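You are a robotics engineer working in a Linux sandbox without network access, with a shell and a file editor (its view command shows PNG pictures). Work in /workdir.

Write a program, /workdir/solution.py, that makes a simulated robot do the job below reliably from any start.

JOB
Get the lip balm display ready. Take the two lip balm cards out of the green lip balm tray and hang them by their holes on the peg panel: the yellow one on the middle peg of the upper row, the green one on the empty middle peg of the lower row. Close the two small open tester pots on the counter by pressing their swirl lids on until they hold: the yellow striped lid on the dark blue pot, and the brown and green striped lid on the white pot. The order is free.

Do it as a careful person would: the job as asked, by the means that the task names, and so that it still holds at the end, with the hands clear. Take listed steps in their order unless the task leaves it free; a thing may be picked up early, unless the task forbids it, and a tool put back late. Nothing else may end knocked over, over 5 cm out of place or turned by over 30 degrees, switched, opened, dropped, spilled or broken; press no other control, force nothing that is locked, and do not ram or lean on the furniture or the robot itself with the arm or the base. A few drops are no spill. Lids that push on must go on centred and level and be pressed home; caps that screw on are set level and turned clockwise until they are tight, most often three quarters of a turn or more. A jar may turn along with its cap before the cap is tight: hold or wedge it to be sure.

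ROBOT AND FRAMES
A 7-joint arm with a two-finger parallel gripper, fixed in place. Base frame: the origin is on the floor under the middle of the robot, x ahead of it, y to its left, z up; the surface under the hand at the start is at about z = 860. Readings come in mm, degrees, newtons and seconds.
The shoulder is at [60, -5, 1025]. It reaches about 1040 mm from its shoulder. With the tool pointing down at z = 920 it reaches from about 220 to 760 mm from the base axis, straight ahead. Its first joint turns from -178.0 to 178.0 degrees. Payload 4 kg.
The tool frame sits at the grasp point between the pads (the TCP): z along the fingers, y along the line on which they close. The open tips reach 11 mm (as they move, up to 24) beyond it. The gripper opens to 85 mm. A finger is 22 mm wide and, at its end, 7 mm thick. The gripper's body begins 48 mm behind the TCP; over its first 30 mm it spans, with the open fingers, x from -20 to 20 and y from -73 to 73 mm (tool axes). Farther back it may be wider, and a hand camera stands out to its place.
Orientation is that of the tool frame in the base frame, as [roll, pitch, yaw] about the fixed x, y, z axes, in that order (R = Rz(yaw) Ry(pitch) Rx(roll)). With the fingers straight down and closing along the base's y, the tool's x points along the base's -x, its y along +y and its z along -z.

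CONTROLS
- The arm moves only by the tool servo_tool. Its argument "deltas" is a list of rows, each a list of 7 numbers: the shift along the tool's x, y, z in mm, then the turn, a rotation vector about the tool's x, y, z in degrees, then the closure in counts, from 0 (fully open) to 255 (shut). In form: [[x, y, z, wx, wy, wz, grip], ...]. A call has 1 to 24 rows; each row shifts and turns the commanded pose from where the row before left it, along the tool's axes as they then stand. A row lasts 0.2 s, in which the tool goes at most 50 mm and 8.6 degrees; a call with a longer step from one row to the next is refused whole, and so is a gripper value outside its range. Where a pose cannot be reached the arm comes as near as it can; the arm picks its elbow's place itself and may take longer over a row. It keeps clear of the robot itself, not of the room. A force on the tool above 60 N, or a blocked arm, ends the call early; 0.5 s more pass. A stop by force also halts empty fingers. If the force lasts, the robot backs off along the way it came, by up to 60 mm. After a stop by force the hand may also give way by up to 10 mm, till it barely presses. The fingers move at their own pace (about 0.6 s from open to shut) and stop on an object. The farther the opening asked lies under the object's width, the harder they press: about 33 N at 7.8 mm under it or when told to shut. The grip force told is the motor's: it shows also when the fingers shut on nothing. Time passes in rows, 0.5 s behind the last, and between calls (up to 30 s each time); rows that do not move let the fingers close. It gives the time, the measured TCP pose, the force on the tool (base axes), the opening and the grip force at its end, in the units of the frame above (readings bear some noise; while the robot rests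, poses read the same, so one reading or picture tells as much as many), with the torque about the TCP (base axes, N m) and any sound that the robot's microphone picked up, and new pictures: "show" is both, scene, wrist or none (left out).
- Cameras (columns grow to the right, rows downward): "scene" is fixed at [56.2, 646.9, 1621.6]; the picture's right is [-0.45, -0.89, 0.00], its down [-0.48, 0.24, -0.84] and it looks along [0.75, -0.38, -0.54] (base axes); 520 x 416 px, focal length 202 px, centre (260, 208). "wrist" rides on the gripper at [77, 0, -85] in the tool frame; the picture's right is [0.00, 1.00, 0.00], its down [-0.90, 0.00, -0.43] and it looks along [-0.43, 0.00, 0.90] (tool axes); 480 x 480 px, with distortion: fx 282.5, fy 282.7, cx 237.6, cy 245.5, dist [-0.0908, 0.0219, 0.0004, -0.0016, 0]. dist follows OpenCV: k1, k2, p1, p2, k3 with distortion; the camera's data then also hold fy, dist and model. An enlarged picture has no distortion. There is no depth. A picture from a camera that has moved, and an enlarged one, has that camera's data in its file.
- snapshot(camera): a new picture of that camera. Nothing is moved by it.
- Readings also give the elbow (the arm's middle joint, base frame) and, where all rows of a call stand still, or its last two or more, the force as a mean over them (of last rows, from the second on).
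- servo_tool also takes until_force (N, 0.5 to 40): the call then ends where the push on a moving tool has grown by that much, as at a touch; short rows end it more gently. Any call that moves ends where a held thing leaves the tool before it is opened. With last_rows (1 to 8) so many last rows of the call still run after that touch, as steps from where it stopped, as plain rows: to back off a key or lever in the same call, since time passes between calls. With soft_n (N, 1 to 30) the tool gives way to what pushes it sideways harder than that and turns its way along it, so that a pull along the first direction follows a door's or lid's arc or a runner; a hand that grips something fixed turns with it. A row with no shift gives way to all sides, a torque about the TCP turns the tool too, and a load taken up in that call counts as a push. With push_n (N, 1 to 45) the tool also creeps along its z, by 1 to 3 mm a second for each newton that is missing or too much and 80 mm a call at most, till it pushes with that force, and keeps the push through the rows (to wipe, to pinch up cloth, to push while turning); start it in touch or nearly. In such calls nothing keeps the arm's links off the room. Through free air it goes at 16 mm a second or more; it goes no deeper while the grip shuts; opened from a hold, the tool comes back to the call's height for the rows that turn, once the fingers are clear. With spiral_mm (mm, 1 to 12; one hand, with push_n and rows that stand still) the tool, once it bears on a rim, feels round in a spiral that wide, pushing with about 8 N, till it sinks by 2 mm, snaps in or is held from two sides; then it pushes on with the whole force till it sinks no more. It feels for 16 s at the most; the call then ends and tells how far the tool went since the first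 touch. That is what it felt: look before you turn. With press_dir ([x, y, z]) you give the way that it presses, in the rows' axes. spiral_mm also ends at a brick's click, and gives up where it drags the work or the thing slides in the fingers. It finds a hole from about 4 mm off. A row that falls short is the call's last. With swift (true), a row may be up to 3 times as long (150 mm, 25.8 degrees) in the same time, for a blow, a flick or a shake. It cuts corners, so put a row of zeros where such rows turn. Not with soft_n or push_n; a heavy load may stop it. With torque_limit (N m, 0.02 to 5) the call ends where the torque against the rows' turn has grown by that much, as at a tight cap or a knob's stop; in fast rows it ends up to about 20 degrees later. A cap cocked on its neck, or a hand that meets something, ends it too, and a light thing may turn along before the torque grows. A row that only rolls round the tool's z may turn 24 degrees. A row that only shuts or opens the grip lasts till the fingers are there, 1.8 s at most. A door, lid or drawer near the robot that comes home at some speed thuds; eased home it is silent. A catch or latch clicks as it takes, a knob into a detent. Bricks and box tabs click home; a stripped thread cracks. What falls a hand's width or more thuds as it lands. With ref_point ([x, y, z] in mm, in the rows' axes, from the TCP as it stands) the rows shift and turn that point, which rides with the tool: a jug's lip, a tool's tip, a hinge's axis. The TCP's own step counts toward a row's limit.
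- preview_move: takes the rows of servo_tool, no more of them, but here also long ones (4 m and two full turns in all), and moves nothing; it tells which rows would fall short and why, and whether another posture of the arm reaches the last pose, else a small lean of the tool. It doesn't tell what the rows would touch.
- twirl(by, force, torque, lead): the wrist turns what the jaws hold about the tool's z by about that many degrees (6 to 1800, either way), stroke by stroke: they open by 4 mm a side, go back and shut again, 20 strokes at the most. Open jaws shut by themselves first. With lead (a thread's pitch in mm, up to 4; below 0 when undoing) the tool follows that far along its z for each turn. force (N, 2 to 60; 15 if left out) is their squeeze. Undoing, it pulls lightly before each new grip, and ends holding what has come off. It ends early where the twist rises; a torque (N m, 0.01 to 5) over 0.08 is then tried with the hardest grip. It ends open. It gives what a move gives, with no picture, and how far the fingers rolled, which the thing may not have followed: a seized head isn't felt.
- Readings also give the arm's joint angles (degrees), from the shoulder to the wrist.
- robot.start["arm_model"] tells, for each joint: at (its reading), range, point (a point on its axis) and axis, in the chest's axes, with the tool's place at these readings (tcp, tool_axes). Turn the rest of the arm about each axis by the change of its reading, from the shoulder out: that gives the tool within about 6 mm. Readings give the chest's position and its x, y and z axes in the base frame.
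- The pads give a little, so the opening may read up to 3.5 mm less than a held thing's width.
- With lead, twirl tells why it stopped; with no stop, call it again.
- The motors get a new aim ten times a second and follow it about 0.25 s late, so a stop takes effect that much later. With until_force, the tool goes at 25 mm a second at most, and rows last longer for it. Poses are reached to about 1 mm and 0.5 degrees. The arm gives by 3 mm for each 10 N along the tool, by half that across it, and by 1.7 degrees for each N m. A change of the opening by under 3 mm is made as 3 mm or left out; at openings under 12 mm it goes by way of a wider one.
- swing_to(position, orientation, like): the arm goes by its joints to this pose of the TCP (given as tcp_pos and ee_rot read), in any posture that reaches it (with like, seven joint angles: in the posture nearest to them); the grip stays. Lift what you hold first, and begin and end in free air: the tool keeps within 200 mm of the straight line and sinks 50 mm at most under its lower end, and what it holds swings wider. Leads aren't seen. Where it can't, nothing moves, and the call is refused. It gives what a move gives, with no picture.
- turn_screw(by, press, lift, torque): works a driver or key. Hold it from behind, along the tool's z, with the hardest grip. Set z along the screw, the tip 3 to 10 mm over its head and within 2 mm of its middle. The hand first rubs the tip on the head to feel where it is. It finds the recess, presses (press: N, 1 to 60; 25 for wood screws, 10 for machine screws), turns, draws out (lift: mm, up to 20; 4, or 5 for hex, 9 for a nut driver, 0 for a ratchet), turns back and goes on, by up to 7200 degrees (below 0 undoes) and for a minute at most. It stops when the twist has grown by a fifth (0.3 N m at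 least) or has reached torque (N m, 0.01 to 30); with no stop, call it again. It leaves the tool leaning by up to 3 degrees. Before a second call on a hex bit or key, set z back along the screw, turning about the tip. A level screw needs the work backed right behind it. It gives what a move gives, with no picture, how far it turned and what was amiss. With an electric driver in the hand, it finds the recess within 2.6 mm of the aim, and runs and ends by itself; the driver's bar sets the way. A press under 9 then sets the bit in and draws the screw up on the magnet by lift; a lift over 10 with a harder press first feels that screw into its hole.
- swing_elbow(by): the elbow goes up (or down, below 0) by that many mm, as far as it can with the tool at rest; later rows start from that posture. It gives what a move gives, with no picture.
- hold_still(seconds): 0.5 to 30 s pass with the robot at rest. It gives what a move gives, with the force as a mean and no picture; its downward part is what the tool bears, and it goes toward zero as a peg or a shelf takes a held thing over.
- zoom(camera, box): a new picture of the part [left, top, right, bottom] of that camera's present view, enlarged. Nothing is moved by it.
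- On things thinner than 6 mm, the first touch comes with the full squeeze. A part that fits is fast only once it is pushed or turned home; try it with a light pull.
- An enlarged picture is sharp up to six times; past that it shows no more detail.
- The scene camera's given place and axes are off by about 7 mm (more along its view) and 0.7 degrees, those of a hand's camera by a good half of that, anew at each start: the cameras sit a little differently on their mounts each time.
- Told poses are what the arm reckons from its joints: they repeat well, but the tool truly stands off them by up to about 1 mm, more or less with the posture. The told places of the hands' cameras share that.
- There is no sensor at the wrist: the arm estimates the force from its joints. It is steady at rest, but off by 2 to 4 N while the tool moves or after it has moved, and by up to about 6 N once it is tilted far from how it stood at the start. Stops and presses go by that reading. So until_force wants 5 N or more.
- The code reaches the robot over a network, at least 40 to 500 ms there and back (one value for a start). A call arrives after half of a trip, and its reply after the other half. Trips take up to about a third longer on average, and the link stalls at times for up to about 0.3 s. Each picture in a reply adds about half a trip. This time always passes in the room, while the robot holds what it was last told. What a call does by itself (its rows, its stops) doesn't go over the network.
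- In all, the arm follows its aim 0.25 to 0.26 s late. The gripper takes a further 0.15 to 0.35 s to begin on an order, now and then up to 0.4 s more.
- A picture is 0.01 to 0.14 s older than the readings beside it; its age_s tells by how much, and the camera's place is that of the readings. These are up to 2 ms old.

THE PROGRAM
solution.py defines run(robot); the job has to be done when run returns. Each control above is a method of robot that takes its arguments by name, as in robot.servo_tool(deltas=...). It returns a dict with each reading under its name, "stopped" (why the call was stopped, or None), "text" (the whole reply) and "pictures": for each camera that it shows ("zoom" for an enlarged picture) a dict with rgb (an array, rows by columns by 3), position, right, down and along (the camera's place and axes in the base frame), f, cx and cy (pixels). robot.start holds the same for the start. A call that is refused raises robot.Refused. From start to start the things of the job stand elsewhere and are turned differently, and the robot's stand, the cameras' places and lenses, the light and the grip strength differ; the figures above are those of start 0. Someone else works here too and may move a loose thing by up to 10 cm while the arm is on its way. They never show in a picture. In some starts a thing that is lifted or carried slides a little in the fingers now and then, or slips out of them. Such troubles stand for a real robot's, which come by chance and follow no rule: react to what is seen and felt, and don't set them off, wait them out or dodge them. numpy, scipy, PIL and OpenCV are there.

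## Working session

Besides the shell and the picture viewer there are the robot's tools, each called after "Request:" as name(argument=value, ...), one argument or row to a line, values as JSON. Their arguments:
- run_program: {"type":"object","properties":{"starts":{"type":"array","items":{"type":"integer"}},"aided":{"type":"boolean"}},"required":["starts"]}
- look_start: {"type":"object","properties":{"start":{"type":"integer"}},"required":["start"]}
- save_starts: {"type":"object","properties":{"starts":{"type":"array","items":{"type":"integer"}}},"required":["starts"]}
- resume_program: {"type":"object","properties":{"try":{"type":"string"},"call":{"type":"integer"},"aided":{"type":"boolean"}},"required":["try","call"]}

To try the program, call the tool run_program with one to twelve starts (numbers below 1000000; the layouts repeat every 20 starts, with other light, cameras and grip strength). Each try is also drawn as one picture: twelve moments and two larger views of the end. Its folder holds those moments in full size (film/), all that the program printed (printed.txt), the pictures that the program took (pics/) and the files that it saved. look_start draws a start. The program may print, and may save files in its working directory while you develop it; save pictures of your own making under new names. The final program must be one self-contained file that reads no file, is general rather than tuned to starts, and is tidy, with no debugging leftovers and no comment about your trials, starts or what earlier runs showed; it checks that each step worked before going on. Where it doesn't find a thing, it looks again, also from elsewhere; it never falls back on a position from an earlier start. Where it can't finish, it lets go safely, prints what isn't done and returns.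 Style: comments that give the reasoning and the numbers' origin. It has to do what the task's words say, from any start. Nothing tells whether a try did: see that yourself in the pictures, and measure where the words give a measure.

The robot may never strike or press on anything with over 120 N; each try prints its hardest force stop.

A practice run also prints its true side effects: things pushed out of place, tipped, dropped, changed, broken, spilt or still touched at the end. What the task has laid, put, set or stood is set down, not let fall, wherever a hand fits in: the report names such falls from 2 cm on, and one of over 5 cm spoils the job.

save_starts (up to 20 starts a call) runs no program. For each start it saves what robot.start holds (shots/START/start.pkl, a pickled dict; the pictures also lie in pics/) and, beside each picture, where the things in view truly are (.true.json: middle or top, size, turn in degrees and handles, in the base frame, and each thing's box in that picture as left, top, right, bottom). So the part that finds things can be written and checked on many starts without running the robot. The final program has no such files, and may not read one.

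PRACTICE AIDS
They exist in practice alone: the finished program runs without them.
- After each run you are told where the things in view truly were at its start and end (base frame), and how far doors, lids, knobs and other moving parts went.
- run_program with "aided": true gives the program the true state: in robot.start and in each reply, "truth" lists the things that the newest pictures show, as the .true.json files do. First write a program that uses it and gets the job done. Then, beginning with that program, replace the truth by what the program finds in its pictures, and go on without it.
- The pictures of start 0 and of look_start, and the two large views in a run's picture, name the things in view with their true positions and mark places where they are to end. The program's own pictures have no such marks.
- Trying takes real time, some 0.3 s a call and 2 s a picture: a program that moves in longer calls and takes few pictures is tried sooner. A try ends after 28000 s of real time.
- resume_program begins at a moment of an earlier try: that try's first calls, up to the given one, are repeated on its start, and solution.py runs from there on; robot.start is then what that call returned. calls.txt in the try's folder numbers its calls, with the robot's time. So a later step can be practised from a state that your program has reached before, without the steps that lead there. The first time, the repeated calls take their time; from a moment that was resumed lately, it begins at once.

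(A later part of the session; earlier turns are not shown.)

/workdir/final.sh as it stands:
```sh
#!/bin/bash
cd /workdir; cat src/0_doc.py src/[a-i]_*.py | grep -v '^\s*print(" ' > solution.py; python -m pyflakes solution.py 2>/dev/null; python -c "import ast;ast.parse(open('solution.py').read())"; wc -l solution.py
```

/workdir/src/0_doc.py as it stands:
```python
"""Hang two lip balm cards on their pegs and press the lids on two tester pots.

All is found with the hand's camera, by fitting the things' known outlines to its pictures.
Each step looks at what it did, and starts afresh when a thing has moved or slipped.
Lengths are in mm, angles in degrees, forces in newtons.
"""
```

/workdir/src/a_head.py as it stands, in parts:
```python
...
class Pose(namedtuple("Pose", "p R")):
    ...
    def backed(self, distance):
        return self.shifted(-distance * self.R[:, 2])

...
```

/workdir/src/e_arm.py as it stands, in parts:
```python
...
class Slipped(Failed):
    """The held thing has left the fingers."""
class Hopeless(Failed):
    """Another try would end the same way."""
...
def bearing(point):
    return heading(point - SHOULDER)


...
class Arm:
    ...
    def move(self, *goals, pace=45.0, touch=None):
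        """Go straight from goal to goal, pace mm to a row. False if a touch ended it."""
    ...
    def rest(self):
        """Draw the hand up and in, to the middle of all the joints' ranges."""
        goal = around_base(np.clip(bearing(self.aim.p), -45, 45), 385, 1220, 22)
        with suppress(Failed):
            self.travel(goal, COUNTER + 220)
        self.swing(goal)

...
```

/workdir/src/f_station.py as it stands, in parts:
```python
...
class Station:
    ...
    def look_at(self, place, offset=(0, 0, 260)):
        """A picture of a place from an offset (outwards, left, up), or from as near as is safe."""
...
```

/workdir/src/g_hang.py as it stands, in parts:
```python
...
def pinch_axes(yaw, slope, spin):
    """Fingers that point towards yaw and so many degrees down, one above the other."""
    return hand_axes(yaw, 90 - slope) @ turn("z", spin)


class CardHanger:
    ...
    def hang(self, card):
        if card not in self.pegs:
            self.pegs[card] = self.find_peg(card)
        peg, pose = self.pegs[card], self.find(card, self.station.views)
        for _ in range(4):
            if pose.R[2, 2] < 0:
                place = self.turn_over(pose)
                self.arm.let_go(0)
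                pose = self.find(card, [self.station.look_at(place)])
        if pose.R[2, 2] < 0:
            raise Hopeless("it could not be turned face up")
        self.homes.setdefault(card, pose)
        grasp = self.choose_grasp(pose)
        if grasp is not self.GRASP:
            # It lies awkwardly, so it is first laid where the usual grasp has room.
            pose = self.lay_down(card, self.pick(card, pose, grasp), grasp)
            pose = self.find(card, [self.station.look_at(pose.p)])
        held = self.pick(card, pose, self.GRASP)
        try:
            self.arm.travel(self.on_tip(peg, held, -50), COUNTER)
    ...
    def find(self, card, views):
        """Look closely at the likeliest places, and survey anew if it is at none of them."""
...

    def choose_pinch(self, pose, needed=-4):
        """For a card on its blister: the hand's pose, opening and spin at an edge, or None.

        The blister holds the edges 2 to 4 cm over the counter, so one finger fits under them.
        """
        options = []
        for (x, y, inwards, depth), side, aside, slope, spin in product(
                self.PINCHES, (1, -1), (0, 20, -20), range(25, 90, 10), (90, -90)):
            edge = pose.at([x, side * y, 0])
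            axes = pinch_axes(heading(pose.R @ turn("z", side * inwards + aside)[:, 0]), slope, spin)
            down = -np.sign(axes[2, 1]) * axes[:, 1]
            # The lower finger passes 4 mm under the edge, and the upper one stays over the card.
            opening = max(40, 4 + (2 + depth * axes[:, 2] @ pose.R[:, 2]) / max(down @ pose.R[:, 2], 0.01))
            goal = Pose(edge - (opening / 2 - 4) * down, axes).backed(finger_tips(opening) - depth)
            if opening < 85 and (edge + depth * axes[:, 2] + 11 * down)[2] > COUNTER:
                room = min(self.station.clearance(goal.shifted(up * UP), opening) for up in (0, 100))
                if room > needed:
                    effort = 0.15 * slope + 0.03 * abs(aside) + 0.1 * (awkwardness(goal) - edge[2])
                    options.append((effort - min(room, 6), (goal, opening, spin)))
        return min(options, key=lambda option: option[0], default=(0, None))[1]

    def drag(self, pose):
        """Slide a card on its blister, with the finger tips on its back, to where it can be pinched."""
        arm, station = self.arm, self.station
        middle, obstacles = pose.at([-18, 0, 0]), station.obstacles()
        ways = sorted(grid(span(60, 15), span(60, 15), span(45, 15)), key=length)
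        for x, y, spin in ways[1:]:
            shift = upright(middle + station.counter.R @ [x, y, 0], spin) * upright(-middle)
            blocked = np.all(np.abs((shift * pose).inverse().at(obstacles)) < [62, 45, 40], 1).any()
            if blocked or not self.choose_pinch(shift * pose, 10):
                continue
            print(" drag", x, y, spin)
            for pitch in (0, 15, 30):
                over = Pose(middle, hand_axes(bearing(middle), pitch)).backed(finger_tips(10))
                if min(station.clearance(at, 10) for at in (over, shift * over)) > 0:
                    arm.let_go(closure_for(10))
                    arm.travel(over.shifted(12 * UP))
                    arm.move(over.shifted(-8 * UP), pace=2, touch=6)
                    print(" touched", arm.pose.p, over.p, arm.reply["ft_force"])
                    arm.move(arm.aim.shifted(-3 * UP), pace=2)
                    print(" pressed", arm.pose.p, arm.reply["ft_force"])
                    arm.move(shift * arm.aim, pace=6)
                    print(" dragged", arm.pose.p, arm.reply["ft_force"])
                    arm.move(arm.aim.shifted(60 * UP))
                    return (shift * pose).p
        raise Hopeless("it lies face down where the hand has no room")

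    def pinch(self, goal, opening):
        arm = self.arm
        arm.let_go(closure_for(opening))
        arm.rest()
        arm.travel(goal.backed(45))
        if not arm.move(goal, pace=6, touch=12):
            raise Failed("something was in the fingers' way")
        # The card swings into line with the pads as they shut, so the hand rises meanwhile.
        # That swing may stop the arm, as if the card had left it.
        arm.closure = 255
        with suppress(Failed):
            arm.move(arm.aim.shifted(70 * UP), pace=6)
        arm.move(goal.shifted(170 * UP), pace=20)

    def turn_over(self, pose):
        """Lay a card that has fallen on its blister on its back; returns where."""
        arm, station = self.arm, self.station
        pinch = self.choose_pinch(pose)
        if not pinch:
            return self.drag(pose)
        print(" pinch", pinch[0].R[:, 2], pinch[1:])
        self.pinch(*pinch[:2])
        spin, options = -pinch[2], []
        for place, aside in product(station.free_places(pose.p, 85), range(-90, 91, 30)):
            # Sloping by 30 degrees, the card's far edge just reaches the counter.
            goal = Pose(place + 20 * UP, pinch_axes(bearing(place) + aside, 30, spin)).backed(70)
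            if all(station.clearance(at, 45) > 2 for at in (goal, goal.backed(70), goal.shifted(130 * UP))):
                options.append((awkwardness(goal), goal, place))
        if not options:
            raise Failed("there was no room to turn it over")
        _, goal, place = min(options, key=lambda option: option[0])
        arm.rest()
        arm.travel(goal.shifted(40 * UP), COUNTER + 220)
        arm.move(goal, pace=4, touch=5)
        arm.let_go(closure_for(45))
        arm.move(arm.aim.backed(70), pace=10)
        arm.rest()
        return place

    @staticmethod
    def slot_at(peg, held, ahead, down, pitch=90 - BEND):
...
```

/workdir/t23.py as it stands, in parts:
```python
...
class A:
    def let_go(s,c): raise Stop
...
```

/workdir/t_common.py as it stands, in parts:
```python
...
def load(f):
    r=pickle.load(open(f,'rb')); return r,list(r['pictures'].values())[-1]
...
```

View /workdir/v/a.png

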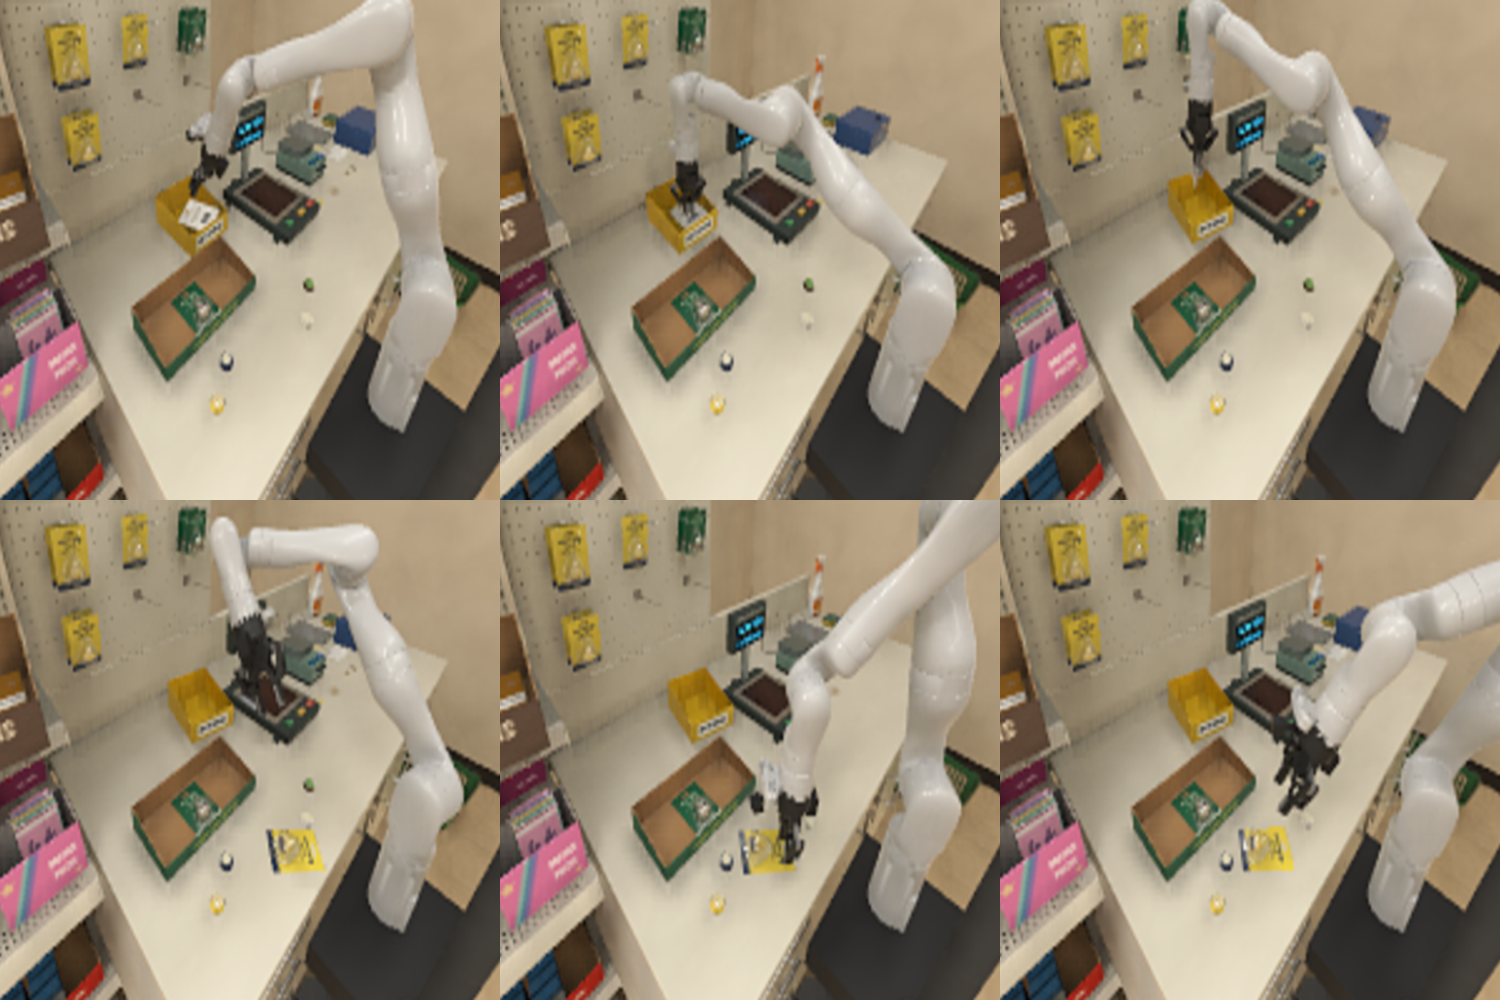

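```bash
cd /workdir && python - <<'E'
import pickle,glob
for f in sorted(glob.glob('runs/055_start100/*.pkl')):
    d=pickle.load(open(f,'rb'))
    o=[]
    for t in d.get('truth',[]):
        c=t.get('centre',t.get('top'))
        if (t['name']=='lemon lip balm' and c[2]<1000) or t['name']=='returns bin': o.append((t['name'][:5],c,t.get('yaw'),t.get('tilt')))
    print(f.split('/')[-1],o)
E
cut -c1-150 runs/055_start100/log.txt | sed -n 128,200p | grep -v "snapshot\|zoom" | sed 's/ q\[.*//'
```

```text
001_boot.pkl [('lemon', [700.0, 87.0, 879.0], 110.0, 167), ('retur', [720.0, 108.0, 902.0], -90.0, 0)]
006___init__.pkl [('lemon', [700.0, 87.0, 879.0], 110.0, 167)]
008___init__.pkl [('lemon', [700.0, 87.0, 879.0], 110.0, 167), ('retur', [720.0, 108.0, 902.0], -90.0, 0)]
010___init__.pkl [('lemon', [700.0, 87.0, 879.0], 110.0, 167)]
012_find_panel.pkl [('lemon', [700.0, 87.0, 879.0], 110.0, 167)]
014_find_panel.pkl [('lemon', [700.0, 87.0, 879.0], 110.0, 167)]
017_look_at.pkl [('lemon', [700.0, 87.0, 879.0], 110.0, 167), ('retur', [720.0, 108.0, 902.0], -90.0, 0)]
019_look_at.pkl [('lemon', [700.0, 87.0, 879.0], 110.0, 167)]
021_look_at.pkl [('lemon', [700.0, 87.0, 879.0], 110.0, 167)]
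023_look_at.pkl [('lemon', [700.0, 87.0, 879.0], 110.0, 167)]
025_find_peg.pkl [('lemon', [700.0, 87.0, 879.0], 110.0, 167), ('retur', [720.0, 108.0, 902.0], -90.0, 0)]
027_find_peg.pkl [('lemon', [700.0, 87.0, 879.0], 110.0, 167), ('retur', [720.0, 108.0, 902.0], -90.0, 0)]
029_find_peg.pkl [('lemon', [700.0, 87.0, 879.0], 110.0, 167)]
031_look_at.pkl [('lemon', [700.0, 87.0, 879.0], 110.0, 167), ('retur', [720.0, 108.0, 902.0], -90.0, 0)]
032_drag.pkl [('lemon', [700.0, 87.0, 879.0], 110.0, 167), ('retur', [720.0, 108.0, 902.0], -90.0, 0)]
034_drag.pkl [('lemon', [700.0, 87.0, 879.0], 110.0, 168), ('retur', [720.0, 108.0, 902.0], -90.0, 0)]
035_drag.pkl [('lemon', [700.0, 87.0, 878.0], 110.0, 168), ('retur', [720.0, 108.0, 902.0], -90.0, 0)]
036_drag.pkl [('lemon', [735.0, 106.0, 878.0], 86.0, 166), ('retur', [753.0, 128.0, 902.0], -92.0, 0)]
037_drag.pkl [('lemon', [735.0, 106.0, 879.0], 86.0, 167), ('retur', [753.0, 128.0, 902.0], -92.0, 0)]
040_look_at.pkl [('lemon', [735.0, 106.0, 879.0], 86.0, 167), ('retur', [753.0, 128.0, 902.0], -92.0, 0)]
042_look_at.pkl [('lemon', [735.0, 106.0, 879.0], 86.0, 167), ('retur', [753.0, 128.0, 902.0], -92.0, 0)]
043_pinch.pkl [('lemon', [735.0, 106.0, 879.0], 86.0, 167), ('retur', [753.0, 128.0, 902.0], -92.0, 0)]
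047_pinch.pkl [('lemon', [735.0, 106.0, 879.0], 86.0, 167), ('retur', [753.0, 128.0, 902.0], -92.0, 0)]
048_pinch.pkl [('lemon', [731.0, 65.0, 929.0], 63.0, 95), ('retur', [738.0, 54.0, 902.0], -102.0, 0)]
049_pinch.pkl [('retur', [738.0, 54.0, 902.0], -102.0, 0)]
054_turn_over.pkl [('lemon', [243.0, 175.0, 907.0], 137.0, 30)]
055_turn_over.pkl [('lemon', [248.0, 171.0, 893.0], 136.0, 23)]
056_turn_over.pkl [('lemon', [252.0, 168.0, 877.0], 138.0, 0), ('retur', [738.0, 54.0, 902.0], -102.0, 0)]
061_look_at.pkl [('lemon', [252.0, 168.0, 877.0], 138.0, 0)]
063_look_at.pkl [('lemon', [252.0, 168.0, 877.0], 138.0, 0)]
079_look_at.pkl [('lemon', [303.0, 219.0, 877.0], 140.0, 0), ('retur', [738.0, 54.0, 902.0], -102.0, 0)]
081_look_at.pkl [('lemon', [303.0, 219.0, 877.0], 140.0, 0), ('retur', [738.0, 54.0, 902.0], -102.0, 0)]
083_look_at.pkl [('lemon', [303.0, 219.0, 877.0], 140.0, 0)]
085_look_at.pkl [('lemon', [303.0, 219.0, 877.0], 140.0, 0)]
087_look_at.pkl [('lemon', [303.0, 219.0, 877.0], 140.0, 0)]
104_look_at.pkl [('lemon', [307.0, 187.0, 877.0], -53.0, 0)]
106_look_at.pkl [('lemon', [307.0, 187.0, 877.0], -53.0, 0)]
109_measure.pkl [('lemon', [307.0, 187.0, 877.0], -53.0, 0)]
111_measure.pkl [('lemon', [307.0, 187.0, 877.0], -53.0, 0)]
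117_measure.pkl []
119_measure.pkl [('retur', [738.0, 54.0, 902.0], -102.0, 0)]
123_measure.pkl []
  80 look_at servo t229.4 p[698.4, 280.8, 1093.2] r[-165.4, -25.9, 15.2] F[-0.5, 1.9, 1.7] w85.2 g0.1
  82 look_at servo t232.4 p[341.2, 275.2, 1094.2] r[-165.6, -25.0, 34.5] F[-1.1, 0.7, 1.5] w85.2 g0.1
  84 look_at servo t235.6 p[290.8, -58.4, 1095.0] r[-166.2, -23.5, -25.5] F[-2.1, 1.3, 1.1] w85.2 g0.0
 walls [489.9 278.4 860. ] -0.15500376685397213 0.6651785714285714
 walls [713.5 102.9 860. ] -1.028009671076507 0.1393939393939394
 spot [302.2 217.6 857.8] [-0.6 -0.8  0. ] [0. 0. 1.] 0.84
  86 look_at servo t238.8 p[282.3, 202.1, 1009.9] r[179.7, -27.0, 42.2] F[-0.4, 0.2, 1.1] w85.2 g0.0
 spot [303.  218.5 859.4] [-0.6 -0.8  0. ] [0. 0. 1.] 0.94
 room -inf
 grasp (0, -20, 0) 23.47154433351625
  88 pick servo t240.9 p[282.4, 201.9, 1010.0] r[179.8, -27.0, 42.1] F[-0.6, 0.2, 1.3] w61.1 g0.0
  89 pick servo t246.2 p[301.7, 216.4, 991.3] r[-178.4, 19.1, -123.0] F[-0.9, 0.0, 3.0] w61.1 g0.1
  90 pick servo t247.4 p[302.2, 216.9, 937.3] r[179.4, 19.6, -130.4] F[-0.1, 0.1, 2.2] w61.1 g0.1
  91 pick servo t250.0 p[312.8, 229.4, 889.1] r[179.3, 19.6, -130.3] F[0.5, 1.3, 1.7] w61.1 g0.0
  92 pick servo t250.7 p[313.9, 231.0, 885.5] r[179.4, 19.7, -130.3] F[0.2, -0.6, 1.3] w61.1 g0.0
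  93 pick servo t251.9 p[313.9, 231.0, 885.5] r[179.4, 19.6, -130.3] F[0.3, -0.5, 1.4] w47.1 g0.0
  94 tighten servo t253.1 p[313.9, 231.0, 885.5] r[179.4, 19.6, -130.3] F[0.3, -0.5, 1.6] w45.9 g3.4
  95 tighten servo t254.3 p[313.9, 231.0, 885.6] r[179.4, 19.6, -130.3] F[0.0, -0.7, 2.4] w45.6 g12.6
  96 pick servo t255.5 p[313.5, 231.6, 947.1] r[179.4, 19.7, -130.3] F[-2.6, 0.4, 1.2] w45.6 g12.1
  97 lay_down servo t260.8 p[296.5, 182.4, 1019.8] r[179.8, 19.0, 23.0] F[0.7, 2.3, 2.1] w45.6 g11.8
  98 lay_down servo t262.4 p[295.1, 178.2, 906.3] r[-180.0, 20.3, 37.1] F[0.4, 1.1, 4.1] w45.6 g11.6
  99 lay_down servo t264.6 p[294.5, 177.9, 885.2] r[179.8, 20.3, 36.9] F[2.0, -0.2, 2.9] w45.6 g12.9
  100 lay_down servo t265.8 p[294.5, 177.9, 885.2] r[179.8, 20.3, 36.9] F[1.6, -0.3, 3.0] w61.7 g0.0
  101 lay_down servo t266.7 p[308.9, 189.0, 932.6] r[179.8, 20.2, 36.9] F[0.8, 1.4, 1.0] w61.7 g0.1
  102 unwind swing t268.0 p[308.7, 189.0, 932.1] r[179.8, 20.2, 36.9] F[1.3, 0.5, 1.2] w61.7 g0.1
  103 look_at servo t270.8 p[286.8, 171.1, 1010.1] r[-179.8, -27.9, 36.9] F[-0.1, 0.9, 1.8] w61.7 g0.0
 spot [307.1 187.5 859.7] [ 0.8  0.6 -0. ] [ 0. -0.  1.] 0.94
  105 look_at servo t272.6 p[287.0, 171.2, 1010.0] r[-179.8, -27.8, 36.9] F[-0.1, 1.0, 1.8] w61.7 g0.2
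 spot [306.9 187.5 859.7] [ 0.8  0.6 -0. ] [0. 0. 1.] 0.94
  107 pick servo t274.0 p[287.0, 171.2, 1010.0] r[-179.8, -27.8, 36.9] F[-0.2, 0.9, 1.9] w61.7 g0.1
  108 pick servo t276.0 p[288.2, 174.0, 938.5] r[-179.9, 0.6, 36.8] F[1.4, 0.7, 3.1] w61.7 g0.1
 card [307.  187.6 860. ] [ 0.8  0.6 -0. ] [-0.  0.  1.] [1.0]
  110 pick servo t278.7 p[287.5, 173.2, 888.4] r[179.6, 0.5, 36.8] F[0.7, 0.2, 3.6] w61.7 g0.0
 card [307.3 187.5 859.8] [0.8 0.6 0. ] [-0. -0.  1.] [1.0]
  112 pick servo t279.6 p[287.7, 173.0, 884.0] r[179.7, 0.0, 36.8] F[-1.6, 0.7, 3.9] w61.7 g0.2
  113 pick servo t280.9 p[287.9, 173.0, 884.1] r[-180.0, 0.0, 36.9] F[-0.2, -0.4, 3.7] w46.5 g8.8
  114 pick servo t282.1 p[288.2, 172.8, 944.7] r[-180.0, 0.0, 36.9] F[0.4, 1.8, 1.5] w46.5 g9.1
  115 hang servo t286.2 p[695.0, 160.2, 1351.8] r[-179.8, -54.5, -0.1] F[-3.2, 0.5, 1.2] w46.5 g9.5
  116 thread servo t287.2 p[724.1, 159.9, 1331.2] r[-179.8, -54.9, 0.0] F[-4.7, 0.2, 2.6] w46.5 g9.0
 card [ 759.5  159.7 1335.9] [0.6 0.  0.8] [-0.8  0.   0.6] [0.98]
 slot [ 0.3 -0.6 11.2] [24.2  0.2 26.2]
  118 thread servo t288.5 p[738.7, 160.5, 1320.1] r[-179.8, -54.9, 0.0] F[-3.5, 0.1, 1.7] w46.5 g9.2
 card [ 774.   160.5 1325.3] [0.6 0.  0.8] [-0.8 -0.   0.6] [0.99]
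 slot [-0.1  0.1 -6.7] [24.5  0.1 25.9]
  120 thread servo t290.5 p[781.8, 160.5, 1306.1] r[-179.7, -64.6, 0.0] F[-2.9, -0.4, 2.0] w46.5 g8.8
  121 hangs servo t291.7 p[781.8, 160.5, 1306.1] r[-179.7, -64.6, 0.0] F[-3.1, -0.3, 2.3] w61.7 g0.2
  122 hangs servo t293.1 p[720.9, 160.4, 1335.6] r[-179.7, -64.7, 0.0] F[-3.7, -1.9, 1.6] w61.7 g0.1
 card [ 836.1  161.1 1312.6] [-0. -0.  1.] [-1.  -0.1 -0. ] [0.73, 0.73, 0.68, 0.76, 0.76, 0.68, 0.75]
 hangs 38.36158570547127 0.28811104141715305 -7.830547706557127
RESULT None
```

```bash
cd /workdir && cp src/g_hang.py old/g_hang_drag.py && python - <<'E'
p='src/g_hang.py'; s=open(p).read()
a=s.index("    def drag(self, pose):"); b=s.index("    def pinch(self, goal, opening):")
s=s[:a]+s[b:]
s=s.replace("def choose_pinch(self, pose, needed=-4):","def choose_pinch(self, pose):")
s=s.replace("if room > needed:","if room > -4:")
s=s.replace('''"""For a card on its blister: the hand's pose, opening and spin at an edge, or None.''','''"""For a card on its blister: the hand's pose, opening and spin at an edge.''')
s=s.replace("""        return min(options, key=lambda option: option[0], default=(0, None))[1]
""","""        if not options:
            raise Hopeless("it lies face down where the hand has no room")
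        return min(options, key=lambda option: option[0])[1]
""")
s=s.replace("""        pinch = self.choose_pinch(pose)
        if not pinch:
            return self.drag(pose)
        print(" pinch", pinch[0].R[:, 2], pinch[1:])
        self.pinch(*pinch[:2])
        spin, options = -pinch[2], []
""","""        at_edge, opening, spin = self.choose_pinch(pose)
        print(" pinch", at_edge.R[:, 2], opening, spin)
        self.pinch(at_edge, opening)
        options = []
""")
s=s.replace("pinch_axes(bearing(place) + aside, 30, spin)).backed(70)","pinch_axes(bearing(place) + aside, 30, -spin)).backed(70)")
s=s.replace("""        arm.move(arm.aim.backed(70), pace=10)
        arm.rest()
        return place
""","""        arm.move(arm.aim.backed(70), pace=10)
        arm.rest()
        arm.let_go(0)
        return place
""")
s=s.replace("""        for _ in range(4):
            if pose.R[2, 2] < 0:
                place = self.turn_over(pose)
                self.arm.let_go(0)
                pose = self.find(card, [self.station.look_at(place)])
        if pose.R[2, 2] < 0:
            raise Hopeless("it could not be turned face up")
""","""        if pose.R[2, 2] < 0:
            pose = self.find(card, [self.station.look_at(self.turn_over(pose))])
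        if pose.R[2, 2] < 0:
            raise Slipped("it still lies face down")
""")
open(p,'w').write(s)
E
cat src/b_view.py src/c_round.py src/d_card.py
```

```text
# ---------------------------------------------------------------- pictures

class View:
    """A wrist picture with its camera. Colours are relative to the counter's."""

    def __init__(self, picture, mount=ORIGIN, mount_error=ORIGIN, white=200.0, opening=np.inf):
        self.opening = opening
        self.rgb = (picture["rgb"] / white).astype(np.float32)
        axes = np.column_stack([picture["right"], picture["down"], picture["along"]])
        told = Pose(np.array(picture["position"], float), axes)
        self.tool = told * mount.inverse()
        self.camera = told * mount_error
        self.focal = np.array([picture["f"], picture.get("fy", picture["f"])])
        self.centre = np.array([picture["cx"], picture["cy"]])
        self.dist = np.array(picture.get("dist", np.zeros(5)), float)

    def local(self, points):
        return (np.asarray(points, float) - self.camera.p) @ self.camera.R

    def pixels(self, points):
        local = self.local(points)
        depth = np.maximum(local[..., 2], 1.0)
        # Far outside the picture the lens polynomial means nothing.
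        x, y = np.clip(local[..., 0] / depth, -2, 2), np.clip(local[..., 1] / depth, -2, 2)
        k1, k2, p1, p2, k3 = self.dist
        r2 = x * x + y * y
        gain = 1 + r2 * (k1 + r2 * (k2 + r2 * k3))
        bent = np.stack([x * gain + 2 * p1 * x * y + p2 * (r2 + 2 * x * x),
                         y * gain + 2 * p2 * x * y + p1 * (r2 + 2 * y * y)], -1)
        return bent * self.focal + self.centre

    def rays(self, pixels):
        matrix = np.array([[self.focal[0], 0, self.centre[0]],
                           [0, self.focal[1], self.centre[1]], [0, 0, 1]])
        flat = cv2.undistortPoints(np.array(pixels, float).reshape(-1, 1, 2), matrix, self.dist)
        return np.c_[flat[:, 0], np.ones(len(flat))] @ self.camera.R.T

    def shows(self, points):
        """Which points lie in the picture and are not hidden by the gripper."""
        x, y, z = np.moveaxis(self.local(points), -1, 0)
        pixels = self.pixels(points)
        inside = np.all((pixels > 2) & (pixels < np.array(self.rgb.shape[1::-1]) - 3), -1) & (z > 1)
        # The finger tips, 115 to 130 mm from the lens, rise the higher in the picture
        # the more they are shut; the palm fills its bottom.
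        above = y < np.interp(self.opening, [30, 60, 85], [0.08, 0.11, 0.17]) * z
        between = (np.abs(x) < self.opening / 2 / 130 * z) & (y < 0.55 * z)
        return inside & (above | between)

    def colours(self, points):
        return sample(self.rgb, self.pixels(points))


def sample(image, pixels):
    """An image's values at any array of pixel places."""
    count = pixels.size // 2
    rows = np.resize(pixels.astype(np.float32), (count // 1024 + 1, 1024, 2))
    values = cv2.remap(image, rows, None, cv2.INTER_LINEAR, borderMode=cv2.BORDER_REPLICATE)
    return values.reshape(-1, *image.shape[2:])[:count].reshape(pixels.shape[:-1] + image.shape[2:])


# An outline is an array of points on a thing's edges, each with a second point
# 1 mm farther along the edge.

def line(start, end, spacing=4.0):
    start, end = np.array(start, float), np.array(end, float)
    size = length(end - start)
    points = np.linspace(start, end, max(2, int(size / spacing) + 1))
    return np.stack([points, points + (end - start) / size], 1)


def arc(centre, radius, first=0, last=360, spacing=10):
    angles = np.radians(np.arange(first + spacing / 2, last, spacing))
    out = np.c_[np.cos(angles), np.sin(angles), 0 * angles]
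    points = centre + radius * out
    return np.stack([points, points + np.cross(UP, out)], 1)


def mirrored(*parts):
    """The outlines together with their mirror images in the plane y = 0."""
    half = np.concatenate(parts)
    return np.concatenate([half, half * [1, -1, 1]])


def across(view, edges):
    """Where edges lie in a picture, their normals there, and pixels per mm."""
    pixels = view.pixels(edges)
    along = pixels[:, 1] - pixels[:, 0]
    along /= np.linalg.norm(along, axis=1, keepdims=True) + 1e-9
    scale = view.focal[0] / np.maximum(view.local(edges[:, 0])[:, 2], 1.0)
    return pixels[:, 0], along[:, ::-1] * [1, -1], scale


def contrast(view, pixels, normals, scale, gap=0.12):
    """The colour step between gap mm on either side of edges, over about 1 mm along them."""
    along = normals[..., ::-1] * [1, -1] * np.maximum(0.4 * scale, 1.0)[..., None]
    gap = normals * np.maximum(gap * scale, 1.0)[..., None]
    step = sum(sample(view.rgb, pixels + k * along + gap) - sample(view.rgb, pixels + k * along - gap)
               for k in (-1, 0, 1))
    return np.linalg.norm(step, axis=-1) / 3


def edge_scores(views, outline, pose, offsets, clear, gap):
    """How much contrast an outline lies on at each of these offsets."""
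    edges = pose.at(outline)
    score = np.zeros(len(offsets))
    for view in views:
        shown = edges[view.shows(edges[:, 0])]
        if len(shown):
            _, normals, scale = across(view, shown)
            steps = contrast(view, view.pixels(shown[:, 0] + offsets[:, None]), normals, scale, gap)
            score += np.tanh(steps / clear).sum(1)
    return score


def slide_outline(views, outline, pose, offsets, clear=0.1, gap=0.12):
    """The pose shifted by that offset at which the outline lies on most contrast."""
    return pose.shifted(offsets[np.argmax(edge_scores(views, outline, pose, offsets, clear, gap))])


def grid(*axes):
    """All combinations of the given x, y and z values."""
    return np.stack(np.meshgrid(*axes, indexing="ij"), -1).reshape(-1, len(axes)).astype(float)


def span(reach, spacing):
    count = int(round(reach / spacing))
    return np.arange(-count, count + 1) * spacing


def fit_outline(views, outline, pose, spread, reaches, clear=0.1):
    """Move an outline onto the edges nearby, searching less far each time.

    spread tells how far the pose may be off in each of its six freedoms (0 holds
    one fixed), clear the contrast of a good edge. Returns the pose and the share
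    of the outline in view that ends on an edge.
    """
    spread = np.array(spread, float)
    free, step, support = spread > 0, np.zeros(6), 0.0
    for reach in reaches:
        found = []
        for view in views:
            edges = pose.changed(step).at(outline)
            shown = view.shows(edges[:, 0])
            if shown.sum() < 4:
                continue
            pixels, normals, scale = across(view, edges[shown])
            reach_px = np.maximum(reach * scale, 2.0)
            shifts = np.linspace(-1, 1, 41)[:, None] * reach_px
            steps = contrast(view, pixels + shifts[..., None] * normals, normals, scale)
            best = np.argmax(steps * (1 - 0.5 * (shifts / reach_px) ** 2), 0)
            peak = steps[best, np.arange(len(best))]
            # The middle of the peak's upper part is steadier than its top.
            near = np.abs(np.arange(41)[:, None] - best) <= 10
            mass = np.maximum(steps - 0.6 * peak, 0) * near + 1e-9
            shift = (mass * shifts).sum(0) / mass.sum(0)
            found.append((view, outline[shown, 0], pixels + shift[:, None] * normals,
                          normals / reach_px[:, None], np.minimum(peak / clear, 1.0)))
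        if not found:
            return pose, 0.0
        weights = np.concatenate([item[-1] for item in found])

        def misses(step):
            moved = pose.changed(step)
            return np.concatenate([((view.pixels(moved.at(points)) - hits) * normals).sum(1)
                                   for view, points, hits, normals, _ in found])

        for _ in range(4):
            miss = misses(step)
            slopes = np.column_stack([(misses(step + 0.01 * unit) - miss) / 0.01 for unit in np.eye(6)[free]])
            trust = weights / (0.25 ** 2 + miss ** 2)
            normal = slopes.T @ (slopes * trust[:, None]) + np.diag(spread[free] ** -2)
            step[free] -= np.linalg.solve(normal, slopes.T @ (trust * miss) + step[free] / spread[free] ** 2)
        support = float(np.mean((np.abs(misses(step)) < 0.35) & (weights > 0.5)))
    return pose.changed(step), support


# The open fingers as the wrist camera sees them: the end of each pad with its
# rounded corner, and its lower edge (tool axes).
FINGERS = mirrored(line([10.0, 43.5, 9.5], [10.0, 48.0, 9.5], 0.5),
                   line([7.0, 42.5, 11.0], [-5.0, 42.5, 11.0], 1.5),
                   line([-11.0, 42.5, 2.0], [-11.0, 42.5, -14.0], 2.0))


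def find_mount_error(pictures, mount):
    """How the camera is shifted and rolled on its mount, seen from the open fingers.

    The fingers are the same in all pictures, so keeping each pixel's brightest
    value leaves them dark on a light ground.
    """
    view = View(dict(pictures[0], rgb=np.max([p["rgb"] for p in pictures], 0)), mount)
    fingers = mount.inverse().at(FINGERS)
    offsets = grid(span(9, 0.6), span(9, 0.6), span(15, 1.5)) @ view.camera.R.T
    pose = slide_outline([view], fingers, view.camera, offsets, 0.5)
    pose, support = fit_outline([view], fingers, pose, [3, 3, 3, 0, 0, 1], (1.5, 1.0, 0.8), 0.15)
    return pose.inverse() * view.camera if support > 0.5 else ORIGIN


def find_white(pictures):
    """The counter's colour: of all light things it is the least warm large one."""
    rgb = np.concatenate([p["rgb"][:280].reshape(-1, 3) for p in pictures]).astype(float)
    # Overexposed pixels have lost their colour.
    rgb = rgb[rgb.max(1) < 250]
    light = rgb[rgb.sum(1) > 0.75 * np.percentile(rgb.sum(1), 90)]
    coolness = light[:, 2] / light[:, 0]
    return np.median(light[coolness >= np.percentile(coolness, 75)], 0)


# Glare adds grey, so colours are told apart by differences, not by ratios.

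def yellowness(rgb):
    """Counts the brown tray and the beige floor as nothing."""
    red, green, blue = np.moveaxis(rgb, -1, 0)
    return green - blue - np.abs(red - green)


def lemonness(rgb):
    """The yellow card holds 0.35 times as much blue as red, the yellow returns bin only 0.2."""
    return np.minimum(yellowness(rgb), 2.5 * (rgb[..., 2] - 0.23 * rgb[..., 0]))


def greenness(rgb):
    return rgb[..., 1] - rgb[..., 0]


def brightness(rgb):
    return rgb.mean(-1)


def tint(rgb):
    return rgb.max(-1) - rgb.min(-1)


def ink(rgb):
    """How dark the fine print is in a picture, where it stands well inside white paper."""
    grey, soft = brightness(rgb), cv2.GaussianBlur(rgb, (0, 0), 3.5)
    paper = cv2.morphologyEx(grey, cv2.MORPH_CLOSE, np.ones((11, 11))) + 1e-3
    white = (tint(soft) < 0.12) & (brightness(soft) > np.maximum(0.42 * ndimage.maximum_filter(grey, 25), 0.25))
    # The grain alone makes up to 0.03.
    return cv2.GaussianBlur((1 - grey / paper) * ndimage.minimum_filter(white, 9), (0, 0), 1.5) - 0.03


def plan(view, height, spacing, centre=None, reach=450):
    """A picture redrawn as a level map: its points, their colours, which are in view."""
    if centre is None:
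        ray = view.rays([[view.centre[0], 0.7 * view.centre[1]]])[0]
        centre = view.camera.p + ray * (height - view.camera.p[2]) / min(ray[2], -0.3)
    steps = span(reach, spacing)
    points = grid(centre[0] + steps, centre[1] + steps, [height]).reshape(len(steps), len(steps), 3)
    return points, view.colours(points), view.shows(points)


def peaks(score, least, apart):
    """Indices of a map's local peaks, best first."""
    top = (score == ndimage.maximum_filter(score, apart)) & (score > least)
    return sorted(map(tuple, np.argwhere(top)), key=lambda index: -score[index])


class Pattern:
    """Points of a thing where a colour measure is high, and others where it is low.

    The measure is cut off at full, so that a match scores 1 at best in any light.
    A flat thing's pattern shows only on the side that it is facing.
    """

    def __init__(self, measure, full, high, low, facing=(0, 0, 0)):
        self.facing = np.array(facing)
        self.measure = lambda view: cv2.GaussianBlur(np.clip(measure(view.rgb) / full, 0, 1) - 0.5, (0, 0), 1.0)
        self.points = np.concatenate([high, low])
        self.weights = np.r_[np.full(len(high), 1 / len(high)), np.full(len(low), -1 / len(low))]

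    def patches(self, view, height, size):
        """Places at one height where the measure is high over about size mm, with their scores."""
        points, _, shown = plan(view, height, size / 10)
        score = cv2.GaussianBlur(sample(self.measure(view) + 0.5, view.pixels(points)) * shown, (0, 0), 5)
        return [(float(score[index]), points[index]) for index in peaks(score, 0.12, 15)]

    def match(self, views, pose, spread, rounds=12, count=400):
        """The best pose near a given one and its score, by ever narrower random trials."""
        chance = np.random.default_rng(0)
        maps = [self.measure(view) for view in views]
        steps = chance.normal(size=(4 * count, 6)) * spread
        for _ in range(rounds):
            spins = Rotation.from_rotvec(steps[:, 3:], degrees=True).as_matrix()
            points = pose.at(self.points @ spins.transpose(0, 2, 1) + steps[:, None, :3])
            faces = spins @ self.facing @ pose.R.T
            scores = np.mean([(sample(values, view.pixels(points)) * view.shows(points)) @ self.weights
                              * (faces @ (view.camera.p - pose.p) >= 0) for view, values in zip(views, maps)], 0)
            best = steps[np.argsort(-scores)[:count // 10]]
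            mixes = chance.integers(len(best), size=(3, count))
            steps = np.r_[best, best[mixes[0] // 2] + 0.6 * (best[mixes[1]] - best[mixes[2]])]
        return pose.changed(best[0]), float(scores.max())

# ---------------------------------------------------------------- lids and pots

Round = namedtuple("Round", "name is_lid")
YELLOW_LID = Round("yellow lid", True)
GREEN_LID = Round("brown and green lid", True)
BLUE_POT = Round("dark blue pot", False)
WHITE_POT = Round("white pot", False)


def spot_round_things(view):
    """For each lid and pot, the places in a wide picture that look like it, with scores."""
    spacing = 2.0
    points, rgb, shown = plan(view, COUNTER + 10, spacing)
    rgb = cv2.GaussianBlur(rgb, (0, 0), 0.6)

    def ring(radius):
        shifts = arc(np.zeros(3), radius / spacing, spacing=45)[:, 0, :2]
        return np.array([cv2.warpAffine(rgb, np.array([[1, 0, x], [0, 1, y]]), rgb.shape[:2])
                         for x, y in shifts])

    # They stand on bare counter, whose shade and tinge vary a little; colours count relative to it.
    ground = np.maximum(np.median(ring(29), 0), 0.55)
    shade = brightness(ground)[..., None]
    ground = np.clip(ground, 0.95 * shade, 1.05 * shade)
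    core, band, wall, rim, shadow, around = (ring(radius) / ground for radius in (6, 9.5, 13, 15.5, 19, 29))
    body = (core + band + wall) / 3
    light = np.minimum(brightness(core), brightness(around))
    spoilt = 2 * tint(around) + np.maximum(0.8 - brightness(around), 0)
    spoilt += 0.1 * spoilt.mean(0)
    scores = {
        YELLOW_LID: 0.22 - np.abs(yellowness(body) - 0.22) - spoilt,
        GREEN_LID: np.maximum(greenness(body), 0) + 0.2 * (1 - brightness(body)) - spoilt
        - 0.3 * np.abs(brightness(core) - brightness(band)),
        BLUE_POT: light - np.minimum(brightness(wall), brightness(rim)) - tint(core) - spoilt,
        WHITE_POT: np.minimum(light, brightness(wall) + 0.05) - brightness(shadow) - 0.2 * (tint(body) + spoilt),
    }
    spots = {}
    for kind, by_direction in scores.items():
        # Two of the eight directions may be spoilt by a neighbour or by the counter's edge.
        score = np.where(shown, np.sort(by_direction, 0)[2:5].mean(0), -1)
        spots[kind] = [(float(score[index]), points[index] - 10 * UP) for index in peaks(score, 0.02, 15)[:8]]
    return spots


# Their frames stand on the counter, x towards the camera, which sees the near half of
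# each ring. A lid is widest 2.3 mm over its rim. A pot's rings are its foot, its
# shoulder, its neck and the balm in it.
LID_EDGES = arc([0, 0, 2.3], 16.1, -100, 100, 5)
POT_WALL = np.concatenate([arc([0, 0, 0.3], 15.9, -80, 80, 5), arc([0, 0, 8.0], 15.9, -100, 100, 5)])
POT_EDGES = np.concatenate([POT_WALL, arc([0, 0, 12.1], 12.5), arc([0, 0, 12.3], 11.0)])


def fit_round(view, edges, place, reach):
    """Where a lid or pot stands within reach of a place, and its share of matched edges."""
    pose = upright(place, heading(view.camera.p - place))
    for far, spacing in ((reach, 0.8), (1.2, 0.3)):
        offsets = grid(span(far, spacing), span(far, spacing), [0])
        pose = slide_outline([view], edges, pose, offsets, 0.15, 0.6 * spacing)
    pose, support = fit_outline([view], edges, pose, [2, 2, 0, 0, 0, 0], (1.0, 0.6), 0.04)
    return pose.p, support


def identify_round(view, place):
    """Which lid or pot stands there, by its stripes and the colours of flank and middle."""
    pose = upright(place, heading(view.camera.p - place))
    flank = view.colours(pose.at(arc([0, 0, 7], 14.5, -80, 80)[:, 0])).mean(0)
    middle = view.colours(pose.at(grid(span(5, 1), span(5, 1), [15]))).mean(0)
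    cone = view.colours(pose.at([arc([0, 0, 27 - 1.5 * radius], radius)[:, 0] for radius in range(4, 14)]))
    # From ring to ring a swirl changes by about 0.3, a stain, coin or key by under 0.1.
    striped = np.median(np.linalg.norm(np.diff(cone, axis=0), axis=-1).mean(0)) > 0.15
    if striped and yellowness(flank) > 0.1:
        return YELLOW_LID
    if striped and greenness(middle) > 0.04:
        return GREEN_LID
    if brightness(middle) > 0.65 and yellowness(flank) < 0.1:
        return WHITE_POT if brightness(flank) > 0.7 * brightness(middle) else BLUE_POT
    return None


# A lid that has fallen over rests on its swirl, its axis 130 degrees from upright and
# the middle of its underside 19.7 mm high. That pose's frame has x towards the lid's tip.
TIPPED = Pose(np.array([0, 0, 19.7]), turn("y", 130))
TIPPED_LID = Pattern(
    lambda rgb: tint(rgb) + np.maximum(0.55 - brightness(rgb), 0), 0.25,
    TIPPED.at(np.concatenate([arc([0, 0, height], radius, spacing=spacing)[:, 0] for height, radius, spacing in
                              ((0.5, 7, 45), (2.3, 15, 10), (8, 12.5, 20), (14, 8.5, 30), (20, 4.5, 45))])),
    TIPPED.at(arc([0, 0, 2.3], 19, 60, 300)[:, 0]))


# ---------------------------------------------------------------- cards and pegs

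# A card's frame: origin in the middle of its printed face, x towards the slot, z out
# of the face. The card measures 125 by 90 mm, its slot 8.3 by 27.4 mm.
SLOT = np.array([48.6, 0.0, 0.0])
SLOT_EDGES = mirrored(line([52.75, 1, 0], [52.75, 9, 0], 2), line([44.45, 1, 0], [44.45, 9, 0], 2),
                      arc([48.6, 9.55, 0], 4.15, 0, 180, 30))
CARD_EDGES = np.concatenate([SLOT_EDGES, mirrored(line([-5, 45, 0], [58, 45, 0], 3),
                                                  line([62.5, 1.5, 0], [62.5, 41, 0], 3))])
# The fingers hide the foot of a held card.
WHOLE_CARD = np.concatenate([CARD_EDGES, mirrored(line([-58, 45, 0], [-9, 45, 0], 4),
                                                  line([-62.5, 2, 0], [-62.5, 41, 0], 4))])


def front_pattern(hue):
    """The card's colour along its rim, but not outside, in the slot or on the foot band."""
    inside = mirrored(line([-40, 41, 0], [58, 41, 0], 7), line([58, 3, 0], [58, 35, 0], 6),
                      line([48, 19, 0], [48, 33, 0], 6), line([0, 33, 0], [24, 33, 0], 8))
    outside = mirrored(line([-40, 49, 0], [62, 49, 0], 7), line([66.5, 3, 0], [66.5, 42, 0], 6),
                       line([48.6, 1, 0], [48.6, 10, 0], 1.5), line([-55, 20, 0], [-55, 41, 0], 7))
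    return Pattern(hue, 0.15, inside[:, 0], outside[:, 0], UP)


# Both cards have a white back with a title, four lines of text and a bar code.
CARD_BACK = Pattern(
    ink, 0.08,
    mirrored(line([34.5, 3, 0], [34.5, 31, 0], 7), *(line([x, 3, 0], [x, 24, 0], 7) for x in (8, 13, 18)),
             *(line([x, 2, 0], [x, 18, 0], 4) for x in (-20, -26, -33)))[:, 0],
    mirrored(*(line([x, 3, 0], [x, 33, 0], 6) for x in (26.5, -4, -12, -48, -56)),
             line([-56, 41, 0], [56, 41, 0], 10), line([-38, 28, 0], [-16, 28, 0], 5))[:, 0], -UP)

Card = namedtuple("Card", "name front drop")
YELLOW_CARD = Card("yellow card", front_pattern(lemonness), 0.0)
GREEN_CARD = Card("green card", front_pattern(greenness), 180.0)


def fit_card(views, pose, edges=WHOLE_CARD):
    return fit_outline(views, edges, pose, [3, 3, 5, 6, 6, 3], (4, 2, 1))


def search_card(side, views, place):
    """The pose of a card that shows this side near a place, and how well it matches (to 1)."""
    views = [view for view in views if view.shows(place)]
    if not views:
        return None, 0.0
    found = []
    for yaw in range(0, 360, 60):
        guess = Pose(place, turn("z", yaw) @ turn("x", angle_between(side.facing, UP)))
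        pose, score = side.match(views, guess, [20, 20, 20, 30, 30, 20], 16, 300)
        pose, support = fit_card(views, pose)
        found.append((pose, (score + support) / 2))
    return max(found, key=lambda fit: fit[1])


# The panel's frame: origin at the tip of the upper middle peg, x into the panel.
# The green header, 700 by 100 mm, stands 136 mm behind that tip and 75 mm over it.
TIP_HEIGHT = 1367.4
HEADER = Pattern(
    greenness, 0.15,
    mirrored(line([136, 10, 84], [136, 330, 84], 40), line([136, 10, 166], [136, 330, 166], 40),
             line([136, 338, 85], [136, 338, 165], 10))[:, 0],
    mirrored(line([136, 10, 62], [136, 330, 62], 40), line([136, 10, 190], [136, 330, 190], 40),
             line([136, 365, 85], [136, 365, 165], 10))[:, 0])
HEADER_EDGES = mirrored(line([136, 10, 75], [136, 340, 75], 20), line([136, 10, 175], [136, 340, 175], 20),
                        line([136, 350, 80], [136, 350, 170], 5))

# A peg is a 4 mm rod whose last 13 mm are bent up by 35 degrees. The frame of its tip
# has z out of the end face and x upwards, just like a card that is ready to go on.
BEND = 35.0
TIP = Pose(np.zeros(3), turn("y", BEND - 90))
TIP_EDGES = np.concatenate([arc(np.zeros(3), 1.92, spacing=15),
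                            line([1.9, 0, -3], [1.9, 0, -8], 2), line([-1.9, 0, -3], [-1.9, 0, -11], 2),
                            mirrored(line(*TIP.inverse().at([[15, 1.9, -7.4], [51, 1.9, -7.4]]), 4))])


def find_panel(view):
    """The panel's pose, from its header, and the share of the header that matches."""
    blobs, _ = ndimage.label(greenness(view.rgb) > 0.12)
    largest = 1 + np.argmax(np.bincount(blobs.ravel(), minlength=2)[1:])
    if np.sum(blobs == largest) < 1000:
        return None, 0.0
    ray = view.rays([ndimage.center_of_mass(blobs == largest)[::-1]])[0]
    middle = view.camera.p + ray * (TIP_HEIGHT + 125 - view.camera.p[2]) / min(ray[2], -0.1)
    pose = upright([*middle[:2], TIP_HEIGHT], heading(view.tool.R[:, 2])) * upright([-136, 0, 0])
    pose, score = HEADER.match([view], pose, [50, 100, 0, 0, 0, 20], rounds=30)
    return fit_outline([view], HEADER_EDGES, pose, [20, 20, 0, 0, 0, 3], (25, 12, 6, 3), 0.15)[0], score


def find_tip(views, guess):
    """The place of a peg's tip, from enlarged pictures, and its share of matched edges.

    The guess is the panel's frame at the tip. The camera's aim is off by up to a degree,
    so each picture is fitted by itself and the lines of sight are then crossed.
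    """
    def refine(rough):
        nearby = grid(span(1.5, 0.25), span(1.5, 0.25), [0]) @ rough.R.T
        weight, moment, supports = np.zeros((3, 3)), np.zeros(3), []
        for view in views:
            pose = slide_outline([view], TIP_EDGES, rough, nearby, 0.08, 0.25)
            pose, support = fit_outline([view], TIP_EDGES, pose, [1, 1, 0, 0, 0, 1], (0.7, 0.6), 0.04)
            sight = (pose.p - view.camera.p) / length(pose.p - view.camera.p)
            sideways = np.eye(3) - np.outer(sight, sight)
            weight, moment = weight + sideways, moment + sideways @ pose.p
            supports.append(support)
        return np.linalg.solve(weight, moment), float(np.mean(supports))

    steps = span(16, 1.5), span(22, 0.75), span(7, 1)
    offsets = (grid(*steps) @ guess.R.T).reshape(*map(len, steps), 3)
    scores = edge_scores(views, TIP_EDGES, guess * TIP, offsets.reshape(-1, 3), 0.08, 0.7)
    return max((refine((guess * TIP).shifted(offsets[index]))
                for index in peaks(scores.reshape(offsets.shape[:3]), 0, 3)[:8]), key=lambda fit: fit[1])
```

```bash
cd /workdir && cp src/c_round.py old/c_round_tipped.py && python - <<'E'
p='src/c_round.py'; s=open(p).read()
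a=s.index("\n\n# A lid that has fallen over rests")
s=s[:a]
open(p,'w').write(s)
E
./final.sh; tail -c 300 src/c_round.py; grep -n "print(" solution.py; awk 'length>115' solution.py | wc -l
```

```text
1498 solution.py
f striped and yellowness(flank) > 0.1:
        return YELLOW_LID
    if striped and greenness(middle) > 0.04:
        return GREEN_LID
    if brightness(middle) > 0.65 and yellowness(flank) < 0.1:
        return WHITE_POT if brightness(flank) > 0.7 * brightness(middle) else BLUE_POT
    return None
1474:            print(f"{things[0].name}: {mishap}")
1486:        print(f"Nothing is done: {failure}.")
1496:        print(f"Not done: {name} ({failure})." if failure else f"Done: {name}.")
0
```

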